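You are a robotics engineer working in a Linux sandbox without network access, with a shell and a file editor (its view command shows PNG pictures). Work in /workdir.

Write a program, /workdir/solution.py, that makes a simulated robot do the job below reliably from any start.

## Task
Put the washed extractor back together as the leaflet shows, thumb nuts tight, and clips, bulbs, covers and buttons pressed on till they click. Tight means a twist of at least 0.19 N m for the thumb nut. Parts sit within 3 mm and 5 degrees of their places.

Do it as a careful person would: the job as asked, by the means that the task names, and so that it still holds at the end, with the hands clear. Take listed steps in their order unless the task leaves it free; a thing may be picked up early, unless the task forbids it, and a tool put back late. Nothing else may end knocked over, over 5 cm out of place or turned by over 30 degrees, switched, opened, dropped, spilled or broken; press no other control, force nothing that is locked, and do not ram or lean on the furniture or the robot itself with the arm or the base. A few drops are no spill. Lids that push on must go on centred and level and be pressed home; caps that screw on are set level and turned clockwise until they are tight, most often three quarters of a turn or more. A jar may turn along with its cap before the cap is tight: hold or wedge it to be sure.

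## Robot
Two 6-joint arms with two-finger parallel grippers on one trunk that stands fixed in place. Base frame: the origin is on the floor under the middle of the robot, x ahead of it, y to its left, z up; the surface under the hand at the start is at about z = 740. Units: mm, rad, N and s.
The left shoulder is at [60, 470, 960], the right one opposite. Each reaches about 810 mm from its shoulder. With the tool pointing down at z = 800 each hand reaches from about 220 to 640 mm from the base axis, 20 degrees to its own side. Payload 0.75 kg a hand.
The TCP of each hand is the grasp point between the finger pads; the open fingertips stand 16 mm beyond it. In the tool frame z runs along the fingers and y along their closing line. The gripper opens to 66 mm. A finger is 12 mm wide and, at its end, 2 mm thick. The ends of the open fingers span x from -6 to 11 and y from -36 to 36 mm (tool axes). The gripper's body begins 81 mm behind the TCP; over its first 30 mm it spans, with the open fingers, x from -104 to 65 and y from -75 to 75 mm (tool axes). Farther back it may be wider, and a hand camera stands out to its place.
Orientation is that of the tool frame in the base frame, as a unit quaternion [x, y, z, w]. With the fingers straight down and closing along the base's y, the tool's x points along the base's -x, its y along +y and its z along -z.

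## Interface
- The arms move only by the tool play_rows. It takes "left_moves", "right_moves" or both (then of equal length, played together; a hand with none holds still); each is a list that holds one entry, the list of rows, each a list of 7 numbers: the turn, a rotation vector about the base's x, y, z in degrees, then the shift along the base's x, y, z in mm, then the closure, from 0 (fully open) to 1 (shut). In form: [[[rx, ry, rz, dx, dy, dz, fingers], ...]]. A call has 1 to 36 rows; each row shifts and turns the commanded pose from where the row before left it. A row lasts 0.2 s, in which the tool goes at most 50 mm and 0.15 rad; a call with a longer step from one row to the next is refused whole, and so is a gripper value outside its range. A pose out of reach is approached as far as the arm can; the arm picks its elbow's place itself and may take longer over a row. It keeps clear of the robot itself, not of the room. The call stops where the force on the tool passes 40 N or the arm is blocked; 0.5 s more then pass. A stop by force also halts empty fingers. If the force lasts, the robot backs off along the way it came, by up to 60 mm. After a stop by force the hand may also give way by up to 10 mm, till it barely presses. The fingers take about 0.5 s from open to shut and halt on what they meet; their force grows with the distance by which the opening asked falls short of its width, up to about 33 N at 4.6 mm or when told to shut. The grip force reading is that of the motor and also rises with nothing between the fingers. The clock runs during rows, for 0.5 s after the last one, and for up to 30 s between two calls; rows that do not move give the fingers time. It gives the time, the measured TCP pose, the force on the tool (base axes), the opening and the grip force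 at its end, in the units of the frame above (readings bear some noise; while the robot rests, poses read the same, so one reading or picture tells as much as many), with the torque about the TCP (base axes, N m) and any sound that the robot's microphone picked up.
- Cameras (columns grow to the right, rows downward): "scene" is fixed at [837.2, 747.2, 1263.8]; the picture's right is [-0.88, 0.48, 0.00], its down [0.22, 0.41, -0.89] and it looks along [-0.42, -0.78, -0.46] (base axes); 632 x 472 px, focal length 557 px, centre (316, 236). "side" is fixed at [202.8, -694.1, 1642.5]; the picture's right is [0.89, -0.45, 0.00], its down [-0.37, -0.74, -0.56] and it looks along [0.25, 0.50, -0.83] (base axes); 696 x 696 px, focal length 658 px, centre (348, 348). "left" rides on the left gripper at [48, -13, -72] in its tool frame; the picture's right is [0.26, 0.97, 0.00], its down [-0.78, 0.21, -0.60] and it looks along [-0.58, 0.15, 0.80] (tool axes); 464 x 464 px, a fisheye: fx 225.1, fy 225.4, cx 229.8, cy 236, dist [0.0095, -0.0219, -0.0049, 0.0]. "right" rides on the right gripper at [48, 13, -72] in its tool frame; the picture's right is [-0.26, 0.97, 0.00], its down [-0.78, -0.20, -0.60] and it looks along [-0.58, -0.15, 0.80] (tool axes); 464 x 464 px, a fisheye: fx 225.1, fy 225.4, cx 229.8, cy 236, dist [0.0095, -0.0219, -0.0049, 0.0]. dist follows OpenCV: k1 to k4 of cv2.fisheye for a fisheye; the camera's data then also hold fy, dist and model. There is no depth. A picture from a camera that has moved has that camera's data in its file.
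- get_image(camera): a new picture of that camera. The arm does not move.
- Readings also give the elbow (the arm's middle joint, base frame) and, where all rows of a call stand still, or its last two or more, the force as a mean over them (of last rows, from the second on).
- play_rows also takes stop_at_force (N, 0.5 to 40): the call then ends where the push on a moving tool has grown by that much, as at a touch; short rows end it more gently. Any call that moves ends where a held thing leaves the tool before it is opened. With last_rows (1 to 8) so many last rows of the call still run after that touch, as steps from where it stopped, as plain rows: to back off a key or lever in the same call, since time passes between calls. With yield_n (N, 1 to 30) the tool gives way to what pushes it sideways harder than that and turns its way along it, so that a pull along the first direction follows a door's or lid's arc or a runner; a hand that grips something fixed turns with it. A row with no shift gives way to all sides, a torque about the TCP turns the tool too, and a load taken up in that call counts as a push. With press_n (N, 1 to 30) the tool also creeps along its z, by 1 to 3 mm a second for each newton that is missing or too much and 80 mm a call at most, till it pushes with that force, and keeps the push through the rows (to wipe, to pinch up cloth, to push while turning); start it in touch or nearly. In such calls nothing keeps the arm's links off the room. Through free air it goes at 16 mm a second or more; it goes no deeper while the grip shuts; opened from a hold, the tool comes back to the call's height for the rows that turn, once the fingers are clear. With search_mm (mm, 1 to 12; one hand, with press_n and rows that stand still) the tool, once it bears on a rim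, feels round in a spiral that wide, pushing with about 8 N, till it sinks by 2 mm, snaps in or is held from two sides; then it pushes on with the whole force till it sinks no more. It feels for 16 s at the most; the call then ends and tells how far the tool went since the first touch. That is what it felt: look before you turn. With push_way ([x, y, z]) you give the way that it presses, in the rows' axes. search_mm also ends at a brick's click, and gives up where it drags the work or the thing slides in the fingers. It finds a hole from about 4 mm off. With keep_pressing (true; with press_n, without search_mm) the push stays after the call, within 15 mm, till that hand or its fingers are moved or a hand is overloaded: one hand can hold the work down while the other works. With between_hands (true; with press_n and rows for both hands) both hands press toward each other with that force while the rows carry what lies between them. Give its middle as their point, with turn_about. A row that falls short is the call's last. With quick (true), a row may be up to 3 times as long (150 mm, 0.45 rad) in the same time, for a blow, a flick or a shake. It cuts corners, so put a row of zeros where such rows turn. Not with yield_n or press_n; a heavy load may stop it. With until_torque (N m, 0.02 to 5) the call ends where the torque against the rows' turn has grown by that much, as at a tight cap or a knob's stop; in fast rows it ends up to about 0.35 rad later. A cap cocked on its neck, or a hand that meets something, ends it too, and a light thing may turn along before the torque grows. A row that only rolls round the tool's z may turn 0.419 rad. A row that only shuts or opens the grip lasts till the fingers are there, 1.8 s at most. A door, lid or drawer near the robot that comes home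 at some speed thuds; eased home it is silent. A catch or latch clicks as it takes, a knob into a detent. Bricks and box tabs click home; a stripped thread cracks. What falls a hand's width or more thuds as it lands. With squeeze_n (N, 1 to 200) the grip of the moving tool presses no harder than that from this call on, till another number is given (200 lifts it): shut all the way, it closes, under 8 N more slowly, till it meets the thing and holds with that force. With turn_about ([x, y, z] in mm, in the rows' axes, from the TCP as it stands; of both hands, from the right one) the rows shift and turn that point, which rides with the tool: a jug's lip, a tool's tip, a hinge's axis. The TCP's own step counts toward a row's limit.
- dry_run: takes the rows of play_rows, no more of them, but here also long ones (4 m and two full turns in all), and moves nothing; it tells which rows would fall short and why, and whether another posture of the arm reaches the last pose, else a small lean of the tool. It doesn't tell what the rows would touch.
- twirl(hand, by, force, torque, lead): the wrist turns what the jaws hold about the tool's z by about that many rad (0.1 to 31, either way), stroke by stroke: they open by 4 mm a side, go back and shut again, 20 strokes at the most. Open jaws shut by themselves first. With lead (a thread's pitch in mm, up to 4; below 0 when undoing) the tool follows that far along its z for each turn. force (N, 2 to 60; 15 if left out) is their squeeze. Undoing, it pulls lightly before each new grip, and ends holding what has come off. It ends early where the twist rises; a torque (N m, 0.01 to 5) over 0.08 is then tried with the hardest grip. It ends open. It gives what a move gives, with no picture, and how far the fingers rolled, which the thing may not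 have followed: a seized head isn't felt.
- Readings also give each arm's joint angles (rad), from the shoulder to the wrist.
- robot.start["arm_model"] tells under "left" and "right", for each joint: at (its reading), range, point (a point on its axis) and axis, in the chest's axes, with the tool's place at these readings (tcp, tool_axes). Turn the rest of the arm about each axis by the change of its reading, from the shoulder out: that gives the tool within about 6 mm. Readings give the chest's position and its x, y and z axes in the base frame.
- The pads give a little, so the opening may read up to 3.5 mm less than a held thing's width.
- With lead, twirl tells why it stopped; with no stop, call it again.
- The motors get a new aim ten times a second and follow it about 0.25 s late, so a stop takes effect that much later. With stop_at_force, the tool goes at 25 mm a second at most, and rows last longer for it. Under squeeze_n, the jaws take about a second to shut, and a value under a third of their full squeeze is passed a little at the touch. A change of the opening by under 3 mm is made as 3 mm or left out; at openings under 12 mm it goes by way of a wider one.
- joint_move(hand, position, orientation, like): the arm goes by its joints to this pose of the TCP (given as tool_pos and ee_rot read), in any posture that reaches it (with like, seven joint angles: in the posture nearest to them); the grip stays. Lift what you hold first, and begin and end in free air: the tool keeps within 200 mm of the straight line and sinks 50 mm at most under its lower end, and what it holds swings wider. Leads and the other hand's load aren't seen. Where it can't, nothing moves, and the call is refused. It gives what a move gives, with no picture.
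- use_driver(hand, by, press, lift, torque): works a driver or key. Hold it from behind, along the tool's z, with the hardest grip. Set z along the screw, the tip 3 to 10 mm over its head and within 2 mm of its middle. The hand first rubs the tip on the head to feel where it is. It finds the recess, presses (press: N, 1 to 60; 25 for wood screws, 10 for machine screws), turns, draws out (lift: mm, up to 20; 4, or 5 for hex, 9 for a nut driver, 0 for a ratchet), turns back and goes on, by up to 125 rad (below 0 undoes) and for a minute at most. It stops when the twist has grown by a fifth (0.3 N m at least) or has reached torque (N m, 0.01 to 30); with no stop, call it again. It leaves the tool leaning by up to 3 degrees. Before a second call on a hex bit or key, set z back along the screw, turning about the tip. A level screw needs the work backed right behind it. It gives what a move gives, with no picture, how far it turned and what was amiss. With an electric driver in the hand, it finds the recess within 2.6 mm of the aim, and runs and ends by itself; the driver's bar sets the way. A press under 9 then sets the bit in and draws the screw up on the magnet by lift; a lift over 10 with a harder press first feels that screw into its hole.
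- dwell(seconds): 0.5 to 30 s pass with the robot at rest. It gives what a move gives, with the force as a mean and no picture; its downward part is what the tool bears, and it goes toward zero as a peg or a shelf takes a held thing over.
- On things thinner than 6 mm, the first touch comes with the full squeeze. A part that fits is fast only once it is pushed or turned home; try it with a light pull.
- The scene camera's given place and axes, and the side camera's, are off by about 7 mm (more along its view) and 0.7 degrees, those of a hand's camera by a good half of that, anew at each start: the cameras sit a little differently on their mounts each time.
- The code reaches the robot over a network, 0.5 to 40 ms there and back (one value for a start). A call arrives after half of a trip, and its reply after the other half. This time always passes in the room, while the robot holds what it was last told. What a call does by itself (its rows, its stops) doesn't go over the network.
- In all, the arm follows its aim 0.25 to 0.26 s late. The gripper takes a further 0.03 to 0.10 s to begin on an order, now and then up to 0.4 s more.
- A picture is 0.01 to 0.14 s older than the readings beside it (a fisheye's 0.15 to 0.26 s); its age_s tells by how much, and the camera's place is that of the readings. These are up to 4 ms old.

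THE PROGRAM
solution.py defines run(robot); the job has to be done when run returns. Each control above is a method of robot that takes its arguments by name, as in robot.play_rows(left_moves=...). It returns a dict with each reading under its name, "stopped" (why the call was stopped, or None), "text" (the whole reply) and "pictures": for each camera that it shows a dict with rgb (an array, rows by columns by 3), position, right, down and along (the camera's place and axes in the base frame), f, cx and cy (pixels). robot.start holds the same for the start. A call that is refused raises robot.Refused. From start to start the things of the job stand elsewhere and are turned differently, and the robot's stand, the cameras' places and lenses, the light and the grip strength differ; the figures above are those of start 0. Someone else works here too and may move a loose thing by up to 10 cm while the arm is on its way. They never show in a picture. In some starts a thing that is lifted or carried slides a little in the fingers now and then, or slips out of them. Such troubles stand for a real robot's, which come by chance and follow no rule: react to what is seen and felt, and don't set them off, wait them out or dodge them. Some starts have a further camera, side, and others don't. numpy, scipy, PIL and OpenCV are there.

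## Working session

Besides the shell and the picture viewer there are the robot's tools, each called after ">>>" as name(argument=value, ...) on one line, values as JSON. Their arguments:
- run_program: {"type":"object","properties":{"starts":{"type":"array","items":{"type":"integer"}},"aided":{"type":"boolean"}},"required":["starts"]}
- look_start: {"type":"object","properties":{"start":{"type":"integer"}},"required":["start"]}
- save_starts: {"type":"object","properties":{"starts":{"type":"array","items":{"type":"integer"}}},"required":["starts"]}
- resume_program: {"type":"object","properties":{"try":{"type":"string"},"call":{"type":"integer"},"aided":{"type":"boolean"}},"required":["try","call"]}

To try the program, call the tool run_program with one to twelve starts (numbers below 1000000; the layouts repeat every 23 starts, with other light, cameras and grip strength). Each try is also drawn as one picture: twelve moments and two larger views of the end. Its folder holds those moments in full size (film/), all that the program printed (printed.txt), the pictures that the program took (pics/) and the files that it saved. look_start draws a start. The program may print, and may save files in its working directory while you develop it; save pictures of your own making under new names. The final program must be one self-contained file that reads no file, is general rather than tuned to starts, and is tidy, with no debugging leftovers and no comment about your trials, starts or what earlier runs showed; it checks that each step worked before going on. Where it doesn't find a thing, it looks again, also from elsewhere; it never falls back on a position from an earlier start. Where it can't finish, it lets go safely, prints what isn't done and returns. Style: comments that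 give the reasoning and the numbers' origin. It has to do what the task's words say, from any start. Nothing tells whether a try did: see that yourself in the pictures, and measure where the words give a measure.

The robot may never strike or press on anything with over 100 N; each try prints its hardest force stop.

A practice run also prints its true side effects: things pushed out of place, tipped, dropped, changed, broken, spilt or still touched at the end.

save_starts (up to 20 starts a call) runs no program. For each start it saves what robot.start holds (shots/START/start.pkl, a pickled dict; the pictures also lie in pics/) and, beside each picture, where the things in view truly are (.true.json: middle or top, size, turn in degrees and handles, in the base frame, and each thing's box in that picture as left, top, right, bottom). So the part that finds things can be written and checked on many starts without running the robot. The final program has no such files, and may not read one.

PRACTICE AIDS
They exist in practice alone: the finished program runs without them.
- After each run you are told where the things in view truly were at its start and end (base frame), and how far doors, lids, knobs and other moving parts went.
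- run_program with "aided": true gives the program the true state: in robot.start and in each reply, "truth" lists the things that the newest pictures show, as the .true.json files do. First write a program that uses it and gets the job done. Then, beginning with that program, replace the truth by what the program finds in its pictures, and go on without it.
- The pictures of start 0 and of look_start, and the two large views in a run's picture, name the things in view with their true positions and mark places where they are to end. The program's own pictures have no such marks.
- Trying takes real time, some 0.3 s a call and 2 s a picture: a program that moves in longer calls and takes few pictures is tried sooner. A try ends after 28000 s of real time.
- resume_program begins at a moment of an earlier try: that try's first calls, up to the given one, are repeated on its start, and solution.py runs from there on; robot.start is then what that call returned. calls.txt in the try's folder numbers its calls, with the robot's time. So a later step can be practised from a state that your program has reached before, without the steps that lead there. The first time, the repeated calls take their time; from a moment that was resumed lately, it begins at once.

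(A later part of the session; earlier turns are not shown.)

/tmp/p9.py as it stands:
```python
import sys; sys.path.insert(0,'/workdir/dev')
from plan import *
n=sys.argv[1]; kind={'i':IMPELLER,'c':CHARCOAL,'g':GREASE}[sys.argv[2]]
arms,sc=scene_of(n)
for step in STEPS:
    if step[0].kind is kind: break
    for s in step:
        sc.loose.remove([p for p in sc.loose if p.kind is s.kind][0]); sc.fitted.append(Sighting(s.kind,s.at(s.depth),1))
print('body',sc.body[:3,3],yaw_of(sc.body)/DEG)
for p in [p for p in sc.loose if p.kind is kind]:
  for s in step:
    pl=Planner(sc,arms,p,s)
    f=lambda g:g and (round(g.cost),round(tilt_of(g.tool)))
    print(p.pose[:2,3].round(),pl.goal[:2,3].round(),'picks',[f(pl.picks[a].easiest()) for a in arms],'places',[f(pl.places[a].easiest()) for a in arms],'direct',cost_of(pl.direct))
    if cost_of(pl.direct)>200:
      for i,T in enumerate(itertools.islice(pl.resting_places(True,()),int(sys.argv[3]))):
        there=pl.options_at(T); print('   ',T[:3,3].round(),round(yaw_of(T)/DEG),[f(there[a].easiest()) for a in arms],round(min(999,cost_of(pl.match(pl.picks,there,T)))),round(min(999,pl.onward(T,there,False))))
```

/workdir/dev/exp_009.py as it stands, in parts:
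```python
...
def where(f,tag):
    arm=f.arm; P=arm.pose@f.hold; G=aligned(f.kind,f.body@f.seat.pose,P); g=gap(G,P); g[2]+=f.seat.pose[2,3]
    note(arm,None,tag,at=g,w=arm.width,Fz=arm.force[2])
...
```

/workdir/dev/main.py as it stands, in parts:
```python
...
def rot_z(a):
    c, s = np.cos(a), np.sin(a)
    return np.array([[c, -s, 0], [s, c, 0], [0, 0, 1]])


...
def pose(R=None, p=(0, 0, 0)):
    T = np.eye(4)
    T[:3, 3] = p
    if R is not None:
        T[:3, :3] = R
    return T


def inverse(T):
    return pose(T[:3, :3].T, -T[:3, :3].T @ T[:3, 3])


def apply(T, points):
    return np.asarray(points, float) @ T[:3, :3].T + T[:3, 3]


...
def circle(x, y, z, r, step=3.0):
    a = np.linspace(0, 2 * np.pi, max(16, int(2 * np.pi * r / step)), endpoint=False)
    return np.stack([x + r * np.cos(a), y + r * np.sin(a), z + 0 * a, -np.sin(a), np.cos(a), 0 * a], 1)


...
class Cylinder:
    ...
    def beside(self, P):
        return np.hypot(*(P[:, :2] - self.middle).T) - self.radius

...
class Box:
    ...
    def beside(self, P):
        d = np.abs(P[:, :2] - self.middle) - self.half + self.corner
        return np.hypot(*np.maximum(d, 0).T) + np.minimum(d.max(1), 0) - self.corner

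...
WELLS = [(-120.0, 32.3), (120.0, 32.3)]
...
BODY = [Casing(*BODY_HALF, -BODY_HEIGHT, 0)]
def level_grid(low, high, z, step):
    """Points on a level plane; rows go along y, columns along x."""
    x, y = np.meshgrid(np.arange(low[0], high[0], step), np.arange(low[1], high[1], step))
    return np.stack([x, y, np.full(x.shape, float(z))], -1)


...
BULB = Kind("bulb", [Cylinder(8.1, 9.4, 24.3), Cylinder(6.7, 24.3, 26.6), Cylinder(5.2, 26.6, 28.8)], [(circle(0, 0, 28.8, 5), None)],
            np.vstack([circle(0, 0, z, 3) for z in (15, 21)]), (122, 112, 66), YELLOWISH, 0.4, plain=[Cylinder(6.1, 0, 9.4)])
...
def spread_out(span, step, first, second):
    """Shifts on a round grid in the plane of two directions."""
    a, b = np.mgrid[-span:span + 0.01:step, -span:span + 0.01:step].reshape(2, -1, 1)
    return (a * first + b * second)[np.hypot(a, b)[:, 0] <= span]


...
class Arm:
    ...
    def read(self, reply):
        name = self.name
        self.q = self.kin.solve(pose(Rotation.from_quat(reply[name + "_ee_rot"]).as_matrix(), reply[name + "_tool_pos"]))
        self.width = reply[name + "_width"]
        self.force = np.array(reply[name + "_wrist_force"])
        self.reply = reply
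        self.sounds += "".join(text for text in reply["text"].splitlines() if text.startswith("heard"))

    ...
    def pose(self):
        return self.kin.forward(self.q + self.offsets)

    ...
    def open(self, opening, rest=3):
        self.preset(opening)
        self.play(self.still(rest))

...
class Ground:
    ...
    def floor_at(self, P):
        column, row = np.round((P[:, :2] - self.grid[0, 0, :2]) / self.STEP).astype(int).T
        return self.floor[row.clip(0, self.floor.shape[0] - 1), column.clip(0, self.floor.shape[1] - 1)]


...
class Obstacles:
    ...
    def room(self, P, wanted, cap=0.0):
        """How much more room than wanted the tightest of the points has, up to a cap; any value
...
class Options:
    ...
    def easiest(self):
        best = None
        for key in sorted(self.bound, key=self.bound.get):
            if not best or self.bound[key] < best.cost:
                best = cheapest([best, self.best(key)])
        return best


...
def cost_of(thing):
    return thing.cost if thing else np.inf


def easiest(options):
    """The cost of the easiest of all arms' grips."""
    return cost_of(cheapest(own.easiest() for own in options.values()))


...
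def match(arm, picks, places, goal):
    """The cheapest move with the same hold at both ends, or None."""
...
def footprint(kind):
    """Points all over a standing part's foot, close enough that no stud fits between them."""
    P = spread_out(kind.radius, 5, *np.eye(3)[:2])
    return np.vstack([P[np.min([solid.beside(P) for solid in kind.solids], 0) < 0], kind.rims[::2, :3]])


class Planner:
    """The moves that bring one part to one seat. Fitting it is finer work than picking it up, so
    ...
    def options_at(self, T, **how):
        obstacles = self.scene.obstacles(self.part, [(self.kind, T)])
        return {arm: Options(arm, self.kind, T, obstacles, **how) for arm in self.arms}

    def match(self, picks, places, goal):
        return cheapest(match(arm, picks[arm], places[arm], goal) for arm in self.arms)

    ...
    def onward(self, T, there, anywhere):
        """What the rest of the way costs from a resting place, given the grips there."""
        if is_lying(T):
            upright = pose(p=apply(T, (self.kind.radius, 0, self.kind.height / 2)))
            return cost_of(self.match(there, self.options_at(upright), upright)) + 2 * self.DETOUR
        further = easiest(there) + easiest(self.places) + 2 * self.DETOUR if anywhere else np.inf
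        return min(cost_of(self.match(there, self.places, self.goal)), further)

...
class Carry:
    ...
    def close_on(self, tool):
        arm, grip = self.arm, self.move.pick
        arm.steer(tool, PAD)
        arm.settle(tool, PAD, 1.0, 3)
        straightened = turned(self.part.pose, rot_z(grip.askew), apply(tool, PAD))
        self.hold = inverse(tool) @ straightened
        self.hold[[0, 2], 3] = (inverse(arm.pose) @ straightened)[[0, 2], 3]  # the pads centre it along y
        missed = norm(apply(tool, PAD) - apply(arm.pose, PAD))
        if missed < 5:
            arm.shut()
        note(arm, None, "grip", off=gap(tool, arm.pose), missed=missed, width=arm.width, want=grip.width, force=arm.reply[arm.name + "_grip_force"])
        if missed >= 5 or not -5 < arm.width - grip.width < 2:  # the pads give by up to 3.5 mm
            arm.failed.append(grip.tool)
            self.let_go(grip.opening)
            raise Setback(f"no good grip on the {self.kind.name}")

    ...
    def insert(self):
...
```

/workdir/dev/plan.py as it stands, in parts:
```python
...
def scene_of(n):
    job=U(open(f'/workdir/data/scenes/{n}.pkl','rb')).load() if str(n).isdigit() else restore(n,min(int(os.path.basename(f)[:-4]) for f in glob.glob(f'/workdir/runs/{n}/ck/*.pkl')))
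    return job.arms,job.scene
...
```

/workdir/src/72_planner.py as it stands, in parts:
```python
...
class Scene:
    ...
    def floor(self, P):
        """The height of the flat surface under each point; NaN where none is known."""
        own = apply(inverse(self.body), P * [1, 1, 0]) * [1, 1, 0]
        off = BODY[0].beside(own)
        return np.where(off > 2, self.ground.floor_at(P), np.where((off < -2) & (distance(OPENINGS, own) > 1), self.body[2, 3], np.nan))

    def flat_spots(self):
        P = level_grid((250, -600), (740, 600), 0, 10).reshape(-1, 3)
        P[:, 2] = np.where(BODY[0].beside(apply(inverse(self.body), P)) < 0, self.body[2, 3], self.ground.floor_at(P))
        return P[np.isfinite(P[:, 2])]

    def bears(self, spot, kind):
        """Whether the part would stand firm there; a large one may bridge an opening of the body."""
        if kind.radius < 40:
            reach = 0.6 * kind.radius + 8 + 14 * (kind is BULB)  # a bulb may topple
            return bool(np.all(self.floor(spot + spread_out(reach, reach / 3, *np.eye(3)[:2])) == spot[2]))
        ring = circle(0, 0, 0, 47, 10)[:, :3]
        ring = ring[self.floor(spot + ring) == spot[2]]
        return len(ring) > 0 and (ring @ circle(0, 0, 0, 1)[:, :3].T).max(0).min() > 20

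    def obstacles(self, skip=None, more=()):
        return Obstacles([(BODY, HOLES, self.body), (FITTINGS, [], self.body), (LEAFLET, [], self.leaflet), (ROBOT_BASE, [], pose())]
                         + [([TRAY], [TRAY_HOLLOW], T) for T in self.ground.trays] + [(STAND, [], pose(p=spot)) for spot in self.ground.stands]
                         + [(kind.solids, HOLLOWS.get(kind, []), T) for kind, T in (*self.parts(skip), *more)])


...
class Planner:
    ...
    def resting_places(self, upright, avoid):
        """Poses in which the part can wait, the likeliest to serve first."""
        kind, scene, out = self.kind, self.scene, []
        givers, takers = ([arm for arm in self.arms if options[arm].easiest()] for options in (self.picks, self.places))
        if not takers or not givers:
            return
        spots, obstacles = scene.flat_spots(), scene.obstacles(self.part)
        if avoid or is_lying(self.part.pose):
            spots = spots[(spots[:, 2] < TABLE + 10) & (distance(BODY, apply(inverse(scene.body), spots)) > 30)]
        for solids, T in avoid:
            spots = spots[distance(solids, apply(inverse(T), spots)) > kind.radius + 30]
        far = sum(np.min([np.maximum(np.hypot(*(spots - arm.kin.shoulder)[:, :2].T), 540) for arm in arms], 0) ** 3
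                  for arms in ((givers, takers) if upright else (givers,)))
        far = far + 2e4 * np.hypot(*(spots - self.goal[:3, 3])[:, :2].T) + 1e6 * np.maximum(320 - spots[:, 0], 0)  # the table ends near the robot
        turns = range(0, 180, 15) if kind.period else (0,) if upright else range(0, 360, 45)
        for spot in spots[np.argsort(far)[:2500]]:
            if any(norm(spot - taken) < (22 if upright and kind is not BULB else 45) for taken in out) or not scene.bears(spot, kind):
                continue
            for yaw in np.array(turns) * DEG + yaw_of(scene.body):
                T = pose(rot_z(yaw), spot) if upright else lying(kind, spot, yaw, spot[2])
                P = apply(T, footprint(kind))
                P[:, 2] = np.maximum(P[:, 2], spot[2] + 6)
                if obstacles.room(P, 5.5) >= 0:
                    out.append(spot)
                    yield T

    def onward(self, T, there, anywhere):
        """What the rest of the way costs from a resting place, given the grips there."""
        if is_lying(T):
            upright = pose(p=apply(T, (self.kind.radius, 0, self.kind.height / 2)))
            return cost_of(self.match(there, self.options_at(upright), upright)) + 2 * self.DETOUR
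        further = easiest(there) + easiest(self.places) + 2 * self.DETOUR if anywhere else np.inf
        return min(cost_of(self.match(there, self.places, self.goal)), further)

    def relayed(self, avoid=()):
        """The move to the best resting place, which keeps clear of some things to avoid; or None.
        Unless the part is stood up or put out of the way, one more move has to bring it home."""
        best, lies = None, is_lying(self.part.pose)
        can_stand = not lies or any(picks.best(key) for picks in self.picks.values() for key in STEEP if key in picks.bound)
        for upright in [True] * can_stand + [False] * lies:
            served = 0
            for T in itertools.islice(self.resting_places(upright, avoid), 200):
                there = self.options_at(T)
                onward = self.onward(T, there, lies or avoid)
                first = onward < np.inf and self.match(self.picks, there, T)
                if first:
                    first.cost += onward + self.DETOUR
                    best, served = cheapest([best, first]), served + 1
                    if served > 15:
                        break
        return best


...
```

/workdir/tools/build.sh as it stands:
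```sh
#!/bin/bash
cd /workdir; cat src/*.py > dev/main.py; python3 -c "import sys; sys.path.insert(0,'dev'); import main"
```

View /workdir/v/m1.png

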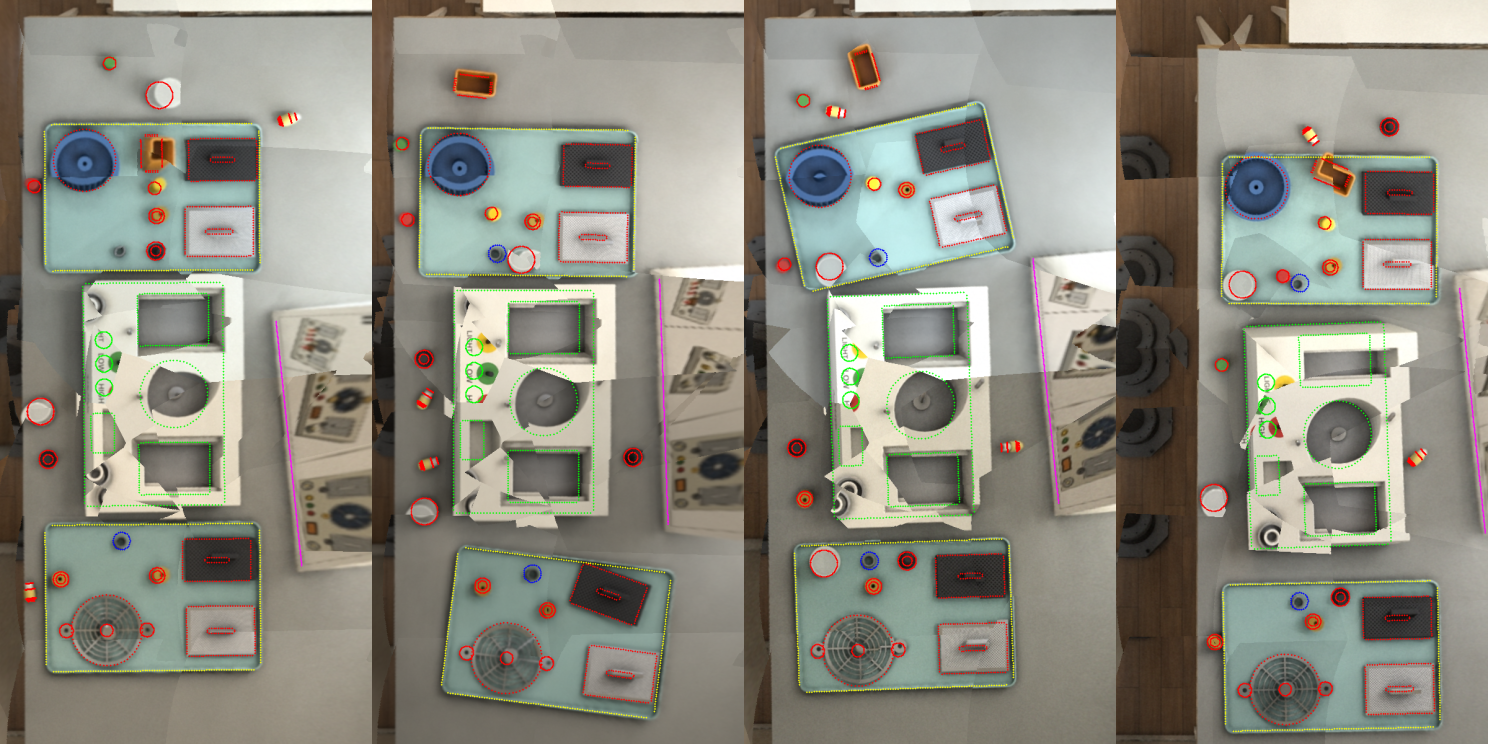

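```bash
cd /workdir && python3 - <<'E'
p='src/72_planner.py'; s=open(p).read()
a=s.index("    def flat_spots(self):"); b=s.index("    def obstacles(self, skip")
s=s[:a]+'''    def flat_spots(self):
        """Places on the table, the trays and the body, there also right over the wells."""
        P = np.vstack([apply(self.body, np.c_[WELLS, (0, 0)]), level_grid((250, -600), (740, 600), 0, 10).reshape(-1, 3)])
        P[:, 2] = np.where(BODY[0].beside(apply(inverse(self.body), P)) < 0, self.body[2, 3], self.ground.floor_at(P))
        return P[np.isfinite(P[:, 2])]

    def bears(self, kind, spot, yaw):
        """Whether the part would stand firm there; a large one may bridge an opening of the body."""
        if kind.radius < 40:
            reach = 0.6 * kind.radius + 8 + 14 * (kind is BULB)  # a bulb may topple
            return bool(np.all(self.floor(spot + spread_out(reach, reach / 3, *np.eye(3)[:2])) == spot[2]))
        rim = 0.94 * kind.rims[kind.rims[:, 2] == 0, :3] @ rot_z(yaw).T
        rim = rim[self.floor(spot + rim) == spot[2]]
        return len(rim) > 0 and (rim @ circle(0, 0, 0, 1)[:, :3].T).max(0).min() > 15

'''+s[b:]
s=s.replace('''45) for taken in out) or not scene.bears(spot, kind):
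                continue
''','''45) for taken in out):
                continue
''').replace('''                if obstacles.room(P, 5.5) >= 0:''','''                if scene.bears(kind, spot, yaw) and obstacles.room(P, 5.5) >= 0:''')
s=s.replace('''        further = easiest(there) + easiest(self.places) + 2 * self.DETOUR if anywhere else np.inf
''','''        anywhere = anywhere or easiest(there) < easiest(self.picks) - 40
        further = easiest(there) + easiest(self.places) + 3 * self.DETOUR if anywhere else np.inf
''').replace('''        Unless the part is stood up or put out of the way, one more move has to bring it home."""''','''        One more move has to bring the part home, unless it is stood up, put out of the way or
        brought within easier reach."""''')
open(p,'w').write(s)
E
bash tools/build.sh && (python3 dev/plan.py 9 22 2 & python3 dev/plan.py 3 5 14; wait)
```

```text
3 8s 23: impe l-35^16!117 | bulb r-40/50> | bulb l45/-45>
5 9s 23: impe l-35^16!117 | bulb r45/-45~-15!112> | bulb l-10>L | bulb l45/-45> | grea l-35
9 19s 28: room(impe 462) clip r0 | char r-35^10 | grea r36 | bulb r-40/50~-15> | bulb l45/-45>
14 14s 25: impe l-35^16!117!!298 | bulb l0>L | bulb l45/-45> | PULL[-57, -25] r8 | bulb r27>L | bulb r45/-45> | BACK r8
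22 29s 28: char r-35^20 | grea l48> | grea r-35 | bulb l45/-45> | PULL[-82, 9] r15 | aside lamp r0 | aside gree r0 | bulb r45/-45> | grea r36 | BACK r15
2 10s 25: room(impe 424) clip l0 | thum r-35 | bulb r45/-45> | bulb l-30/60!127>
```

```bash
cd /workdir && python3 /tmp/p9.py 14 i 12; python3 - <<'E'
import sys; sys.path.insert(0,'/workdir/dev')
from plan import *
arms,sc=scene_of('14'); p=[p for p in sc.loose if p.kind is IMPELLER][0]
for spot in sc.flat_spots()[:2]:
    T=pose(p=spot); P=apply(T,footprint(IMPELLER)); P[:,2]=np.maximum(P[:,2],spot[2]+6)
    print(spot,sc.bears(IMPELLER,spot,0),sc.obstacles(p).room(P,5.5))
    pl=Planner(sc,arms,p,STEPS[0][0]); there=pl.options_at(T); print([cost_of(there[a].easiest()) for a in arms],cost_of(pl.match(pl.picks,there,T)),pl.onward(T,there,False))
E
```

```text
body [472.3 -95.1 793.1] -88.14926642142646
[342. 275.] [505. -94.] picks [(17, 0), None] places [(185, 40), (33, 8)] direct 415.5559608470761
    [390. 200. 744.] -88 [(17, 0), None] 33 417
    [370. 210. 744.] -88 [(17, 0), None] 33 416
    [350. 220. 744.] -88 [(17, 0), None] 33 416
    [360. 240. 744.] -88 [(17, 0), None] 33 416
    [350. 260. 744.] -88 [(17, 0), None] 34 416
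    [500. 430. 740.] -88 [(17, 0), None] 34 418
    [520. 440. 740.] -88 [(17, 0), None] 33 418
    [550. 440. 740.] -88 [(17, 0), None] 33 419
    [570. 450. 740.] -88 [(17, 0), None] 33 419
    [500. 460. 740.] -88 [(17, 0), None] 33 418
    [530. 460. 740.] -88 [(17, 0), None] 33 419
    [590. 460. 740.] -88 [(17, 0), None] 33 420
[500.7  25.9 793.1] True 0.0
[np.float64(39.45668982883323), np.float64(55.42378960527208)] 77.00053022987152 128.12388496292573
[ 508.4 -214.   793.1] True 0.0
[inf, np.float64(16.510911217590117)] inf 57.71801767052776
```

```bash
cd /workdir && python3 - <<'E'
p='src/72_planner.py'; s=open(p).read()
s=s.replace('''        givers, takers = ([arm for arm in self.arms if options[arm].easiest()] for options in (self.picks, self.places))
''','''        givers, takers = ([arm for arm in self.arms if cost_of(options[arm].easiest()) < easiest(options) + 60] for options in (self.picks, self.places))
''')
open(p,'w').write(s)
E
bash tools/build.sh && (python3 dev/plan.py 0 2 4 6 8 10 12 14 16 18 20 22 >/tmp/a & python3 dev/plan.py 1 3 5 7 9 11 13 15 17 19 21 >/tmp/b; wait); sort -n /tmp/a /tmp/b | sed 's/ | bulb [lr]45\/-45>//g'
```

```text
0 9s 26: grea l-35 | bulb r0>L | bulb l-30/60>
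1 8s 23: thum r-35 | bulb r15>L | bulb l-20>L
2 9s 24: thum r-35 | bulb l-30/60!127>
3 7s 24: bulb r-40/50>
4 10s 24: thum l-35 | bulb r0>L | PULL[-92, 0] l21 | aside red  l0 | bulb l44~-15!121>L | BACK l21
5 9s 25: bulb r45/-45~-15!112> | bulb l-10>L
6 10s 24: thum l-35 | bulb l44~30!151>L | PULL[-72, 8] l21 | aside gree l0 | bulb r36>L | BACK l21
7 13s 29: bulb r-30/60~-15> | bulb l-40/50>
8 11s 26: char r-35^10!!172 | grea r-35 | bulb r-40/50> | bulb l-40/50>
9 19s 28: room(impe 462) clip r0 | char r-35^10 | grea r36 | bulb r-40/50~-15>
10 8s 23: thum r36
11 7s 23: bulb l-35/55~-15> | bulb r-35/55~-15>
12 9s 22: guar r-35 | thum l40 | clip r40!111 | bulb l45/-45~-15!120> | bulb r0~-30>L | PULL[-92, 0] l32 | gree l-35 | BACK l32
13 10s 27: thum l-35 | bulb r0>L | PULL[-82, 9] l21 | aside red  l0 | aside gree l0 | bulb l27>L | BACK l21
14 13s 26: bulb l0>L | PULL[-57, -25] r8 | bulb r27>L | BACK r8
15 7s 23: bulb l-30/60~15> | PULL[-51, 11] r15 | aside lamp l0 | bulb r-35>L | BACK r15
16 6s 21: guar r-35 | thum r44 | bulb l-30/60~15>
17 11s 29: char r-35 | grea r-35 | bulb r-28~-15>L
18 10s 24: room(impe 217) bulb l-30/60 | bulb r-30/60~-15>
19 17s 27: grea l40 | bulb r0>L | bulb r-30/60> | PULL[-72, 0] r0 | gree r44 | BACK r0
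20 10s 25: thum r-35 | bulb r0>L
21 7s 24: bulb r45/-45>
22 30s 28: char r-35^20 | grea l48> | grea r-35 | PULL[-82, 9] r15 | aside lamp r0 | aside gree r0 | grea r36 | BACK r15
```

```bash
cd /workdir && for d in runs/014_*; do echo -n "$(basename $d) $(tail -1 $d/notes.txt | cut -d' ' -f1,2) wall $(( ($(stat -c %Y $d/notes.txt) - $(stat -c %W $d/notes.txt))/60 ))m from $(date -d @$(stat -c %W $d/notes.txt) +%H:%M): "; grep -h -e SETBACK -e thud -e "left the" $d/notes.txt | sed 's/.*why=//; s/.*heard: //; s/the //; s/no good grip on/NG/' | cut -c1-40 | sort | uniq -c | awk '{$1=$1; printf "%s; ",$0}'; echo; done; grep -h " find " runs/014_*/notes.txt | awk '{s=$0; sub(/.*moved=\[/,"",s); split(s,a," "); if (a[1]*a[1]+a[2]*a[2]>400) print $0}' | cut -c1-110 | head -20
```

```text
014_start12 753 t1104 wall 22m from 01:06: 1 268 t399 > stopped in row 4 (left han; 2 NG charcoal filter; 1 charcoal filter doesn't go in; 1 charcoal filter isn't where it was; 1 guard isn't where it was; 
014_start13 861 t1312 wall 24m from 01:06: 1 NG bulb; 2 NG charcoal filter; 1 bulb has moved; 2 charcoal filter doesn't go in; 2 grease filter has moved; 1 guard isn't where it was; 1 impeller doesn't go in; 
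014_start14 747 t1136 wall 23m from 01:04: 1 215 t378 > stopped in row 4 (right ha; 1 441 t682 > stopped in row 3 (right ha; 1 492 t761 > right: [2.1, 4.9, -5.3] |; 5 NG bulb; 7 bulb has moved; 1 bulb slipped out; 1 grease cup doesn't go in; 1 guard isn't where it was; 
014_start15 610 t891 wall 17m from 01:05: 2 NG bulb; 2 bulb has moved; 1 lamp cover has moved; 
014_start16 838 t1223 wall 25m from 01:05: 1 bulb doesn't go in; 2 bulb has moved; 1 grease cup doesn't go in; 1 thud, thud; 
014_start17 451 t630 wall 11m from 01:06: 4 NG grease filter; 1 charcoal filter has moved; 8 grease filter has moved; 2 grease filter isn't where it was; 1 guard isn't where it was; 
014_start18 1121 t1922 wall 40m from 01:06: 9 NG bulb; 1 NG grease cup; 6 NG green button; 1 NG lamp cover; 4 bulb has moved; 1 bulb isn't where it was; 2 grease cup doesn't go in; 3 grease cup has moved; 1 grease cup isn't where it was; 1 grease filter doesn't go in; 1 green button doesn't go in; 1 green button has moved; 1 guard doesn't go in; 1 guard has moved; 1 guard isn't where it was; 1 impeller isn't where it was; 1 lamp cover has moved; 
014_start19 704 t1122 wall 22m from 01:06: 1 231 t389 > stopped in row 4 (right ha; 1 NG charcoal filter; 1 bulb doesn't go in; 2 charcoal filter has moved; 1 impeller isn't where it was; 
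014_start20 939 t1471 wall 30m from 01:06: 1 262 t390 > stopped in row 4 (right ha; 2 charcoal filter doesn't go in; 2 grease cup doesn't go in; 1 grease cup has moved; 2 grease cup isn't where it was; 1 lamp cover has moved; 
014_start21 714 t1065 wall 22m from 01:06: 1 232 t368 > stopped in row 4 (right ha; 1 NG clip; 2 charcoal filter has moved; 1 clip isn't where it was; 1 grease cup doesn't go in; 1 grease cup isn't where it was; 1 guard isn't where it was; 
014_start22 1834 t3494 wall 74m from 01:05: 1 NG charcoal filter; 10 NG clip; 2 bulb doesn't go in; 11 charcoal filter doesn't go in; 1 charcoal filter isn't where it was; 1 clip doesn't go in; 1 clip has moved; 3 clip isn't where it was; 1 grease cup doesn't go in; 1 grease filter has moved; 13 grease filter isn't where it was; 1 guard isn't where it was; 1 impeller isn't where it was; 1 lamp cover isn't where it was; 1 thud, thud; 
014_start31 1672 t2933 wall 66m from 01:06: 4 NG charcoal filter; 5 charcoal filter isn't where it was; 1 clip doesn't go in; 11 grease filter doesn't go in; 1 grease filter has moved; 1 grease filter isn't where it was; 
577 t940 r find grease filter merit=0.80 moved=[57.5 24.1 0.9 0.0 0.0 -1.3]
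579 t942 r find grease filter merit=0.83 moved=[19.5 8.3 -1.6 0.1 -0.0 -0.9]
463 t703 l find lamp cover merit=0.78 moved=[37.8 -88.1 0.4 -0.4 -0.1 -0.0]
275 t429 l find charcoal filter merit=0.94 moved=[-30.4 12.3 1.8 0.1 -0.0 -2.4]
358 t536 l find grease filter merit=0.34 moved=[-43.8 -16.9 -4.0 -0.0 -0.0 -79.8]
362 t546 l find grease filter merit=0.36 moved=[-22.1 -28.8 -0.7 0.0 0.0 -77.2]
364 t551 l find grease filter merit=0.34 moved=[58.5 -97.8 -3.6 -0.0 0.0 -74.2]
388 t570 l find grease filter merit=0.39 moved=[-73.0 -151.2 -3.8 -0.0 -0.0 30.5]
390 t573 l find grease filter merit=0.37 moved=[-0.5 43.0 -0.0 0.0 0.0 -0.2]
392 t575 l find grease filter merit=0.38 moved=[-1.2 -53.5 -0.0 0.0 0.0 -0.1]
423 t600 l find grease filter merit=0.41 moved=[2.1 -29.0 0.0 0.0 -0.0 -0.1]
428 t604 l find grease filter merit=0.40 moved=[0.9 44.6 -0.1 -0.0 0.0 0.3]
519 t850 l find bulb merit=0.70 moved=[0.4 -38.5 29.6 -34.0 0.0 0.0]
571 t967 r find bulb merit=0.83 moved=[39.4 -115.1 -44.6 -26.7 -86.0 -0.0]
650 t1095 r find bulb merit=0.57 moved=[-0.1 -150.5 -11.5 -139.9 0.0 0.0]
769 t1297 r find lamp cover merit=0.97 moved=[-24.5 1.7 0.1 -0.1 0.4 0.0]
963 t1677 r find green button merit=0.86 moved=[-52.2 -35.0 -0.5 -0.0 -0.1 -0.0]
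267 t436 l find charcoal filter merit=0.63 moved=[0.0 20.5 0.5 0.3 -0.1 0.0]
656 t985 r find lamp cover merit=0.99 moved=[-13.6 -26.7 0.6 -0.1 -0.0 0.0]
731 t1105 r find grease cup merit=0.40 moved=[72.6 129.7 -1.8 0.0 0.0 83.2]
```

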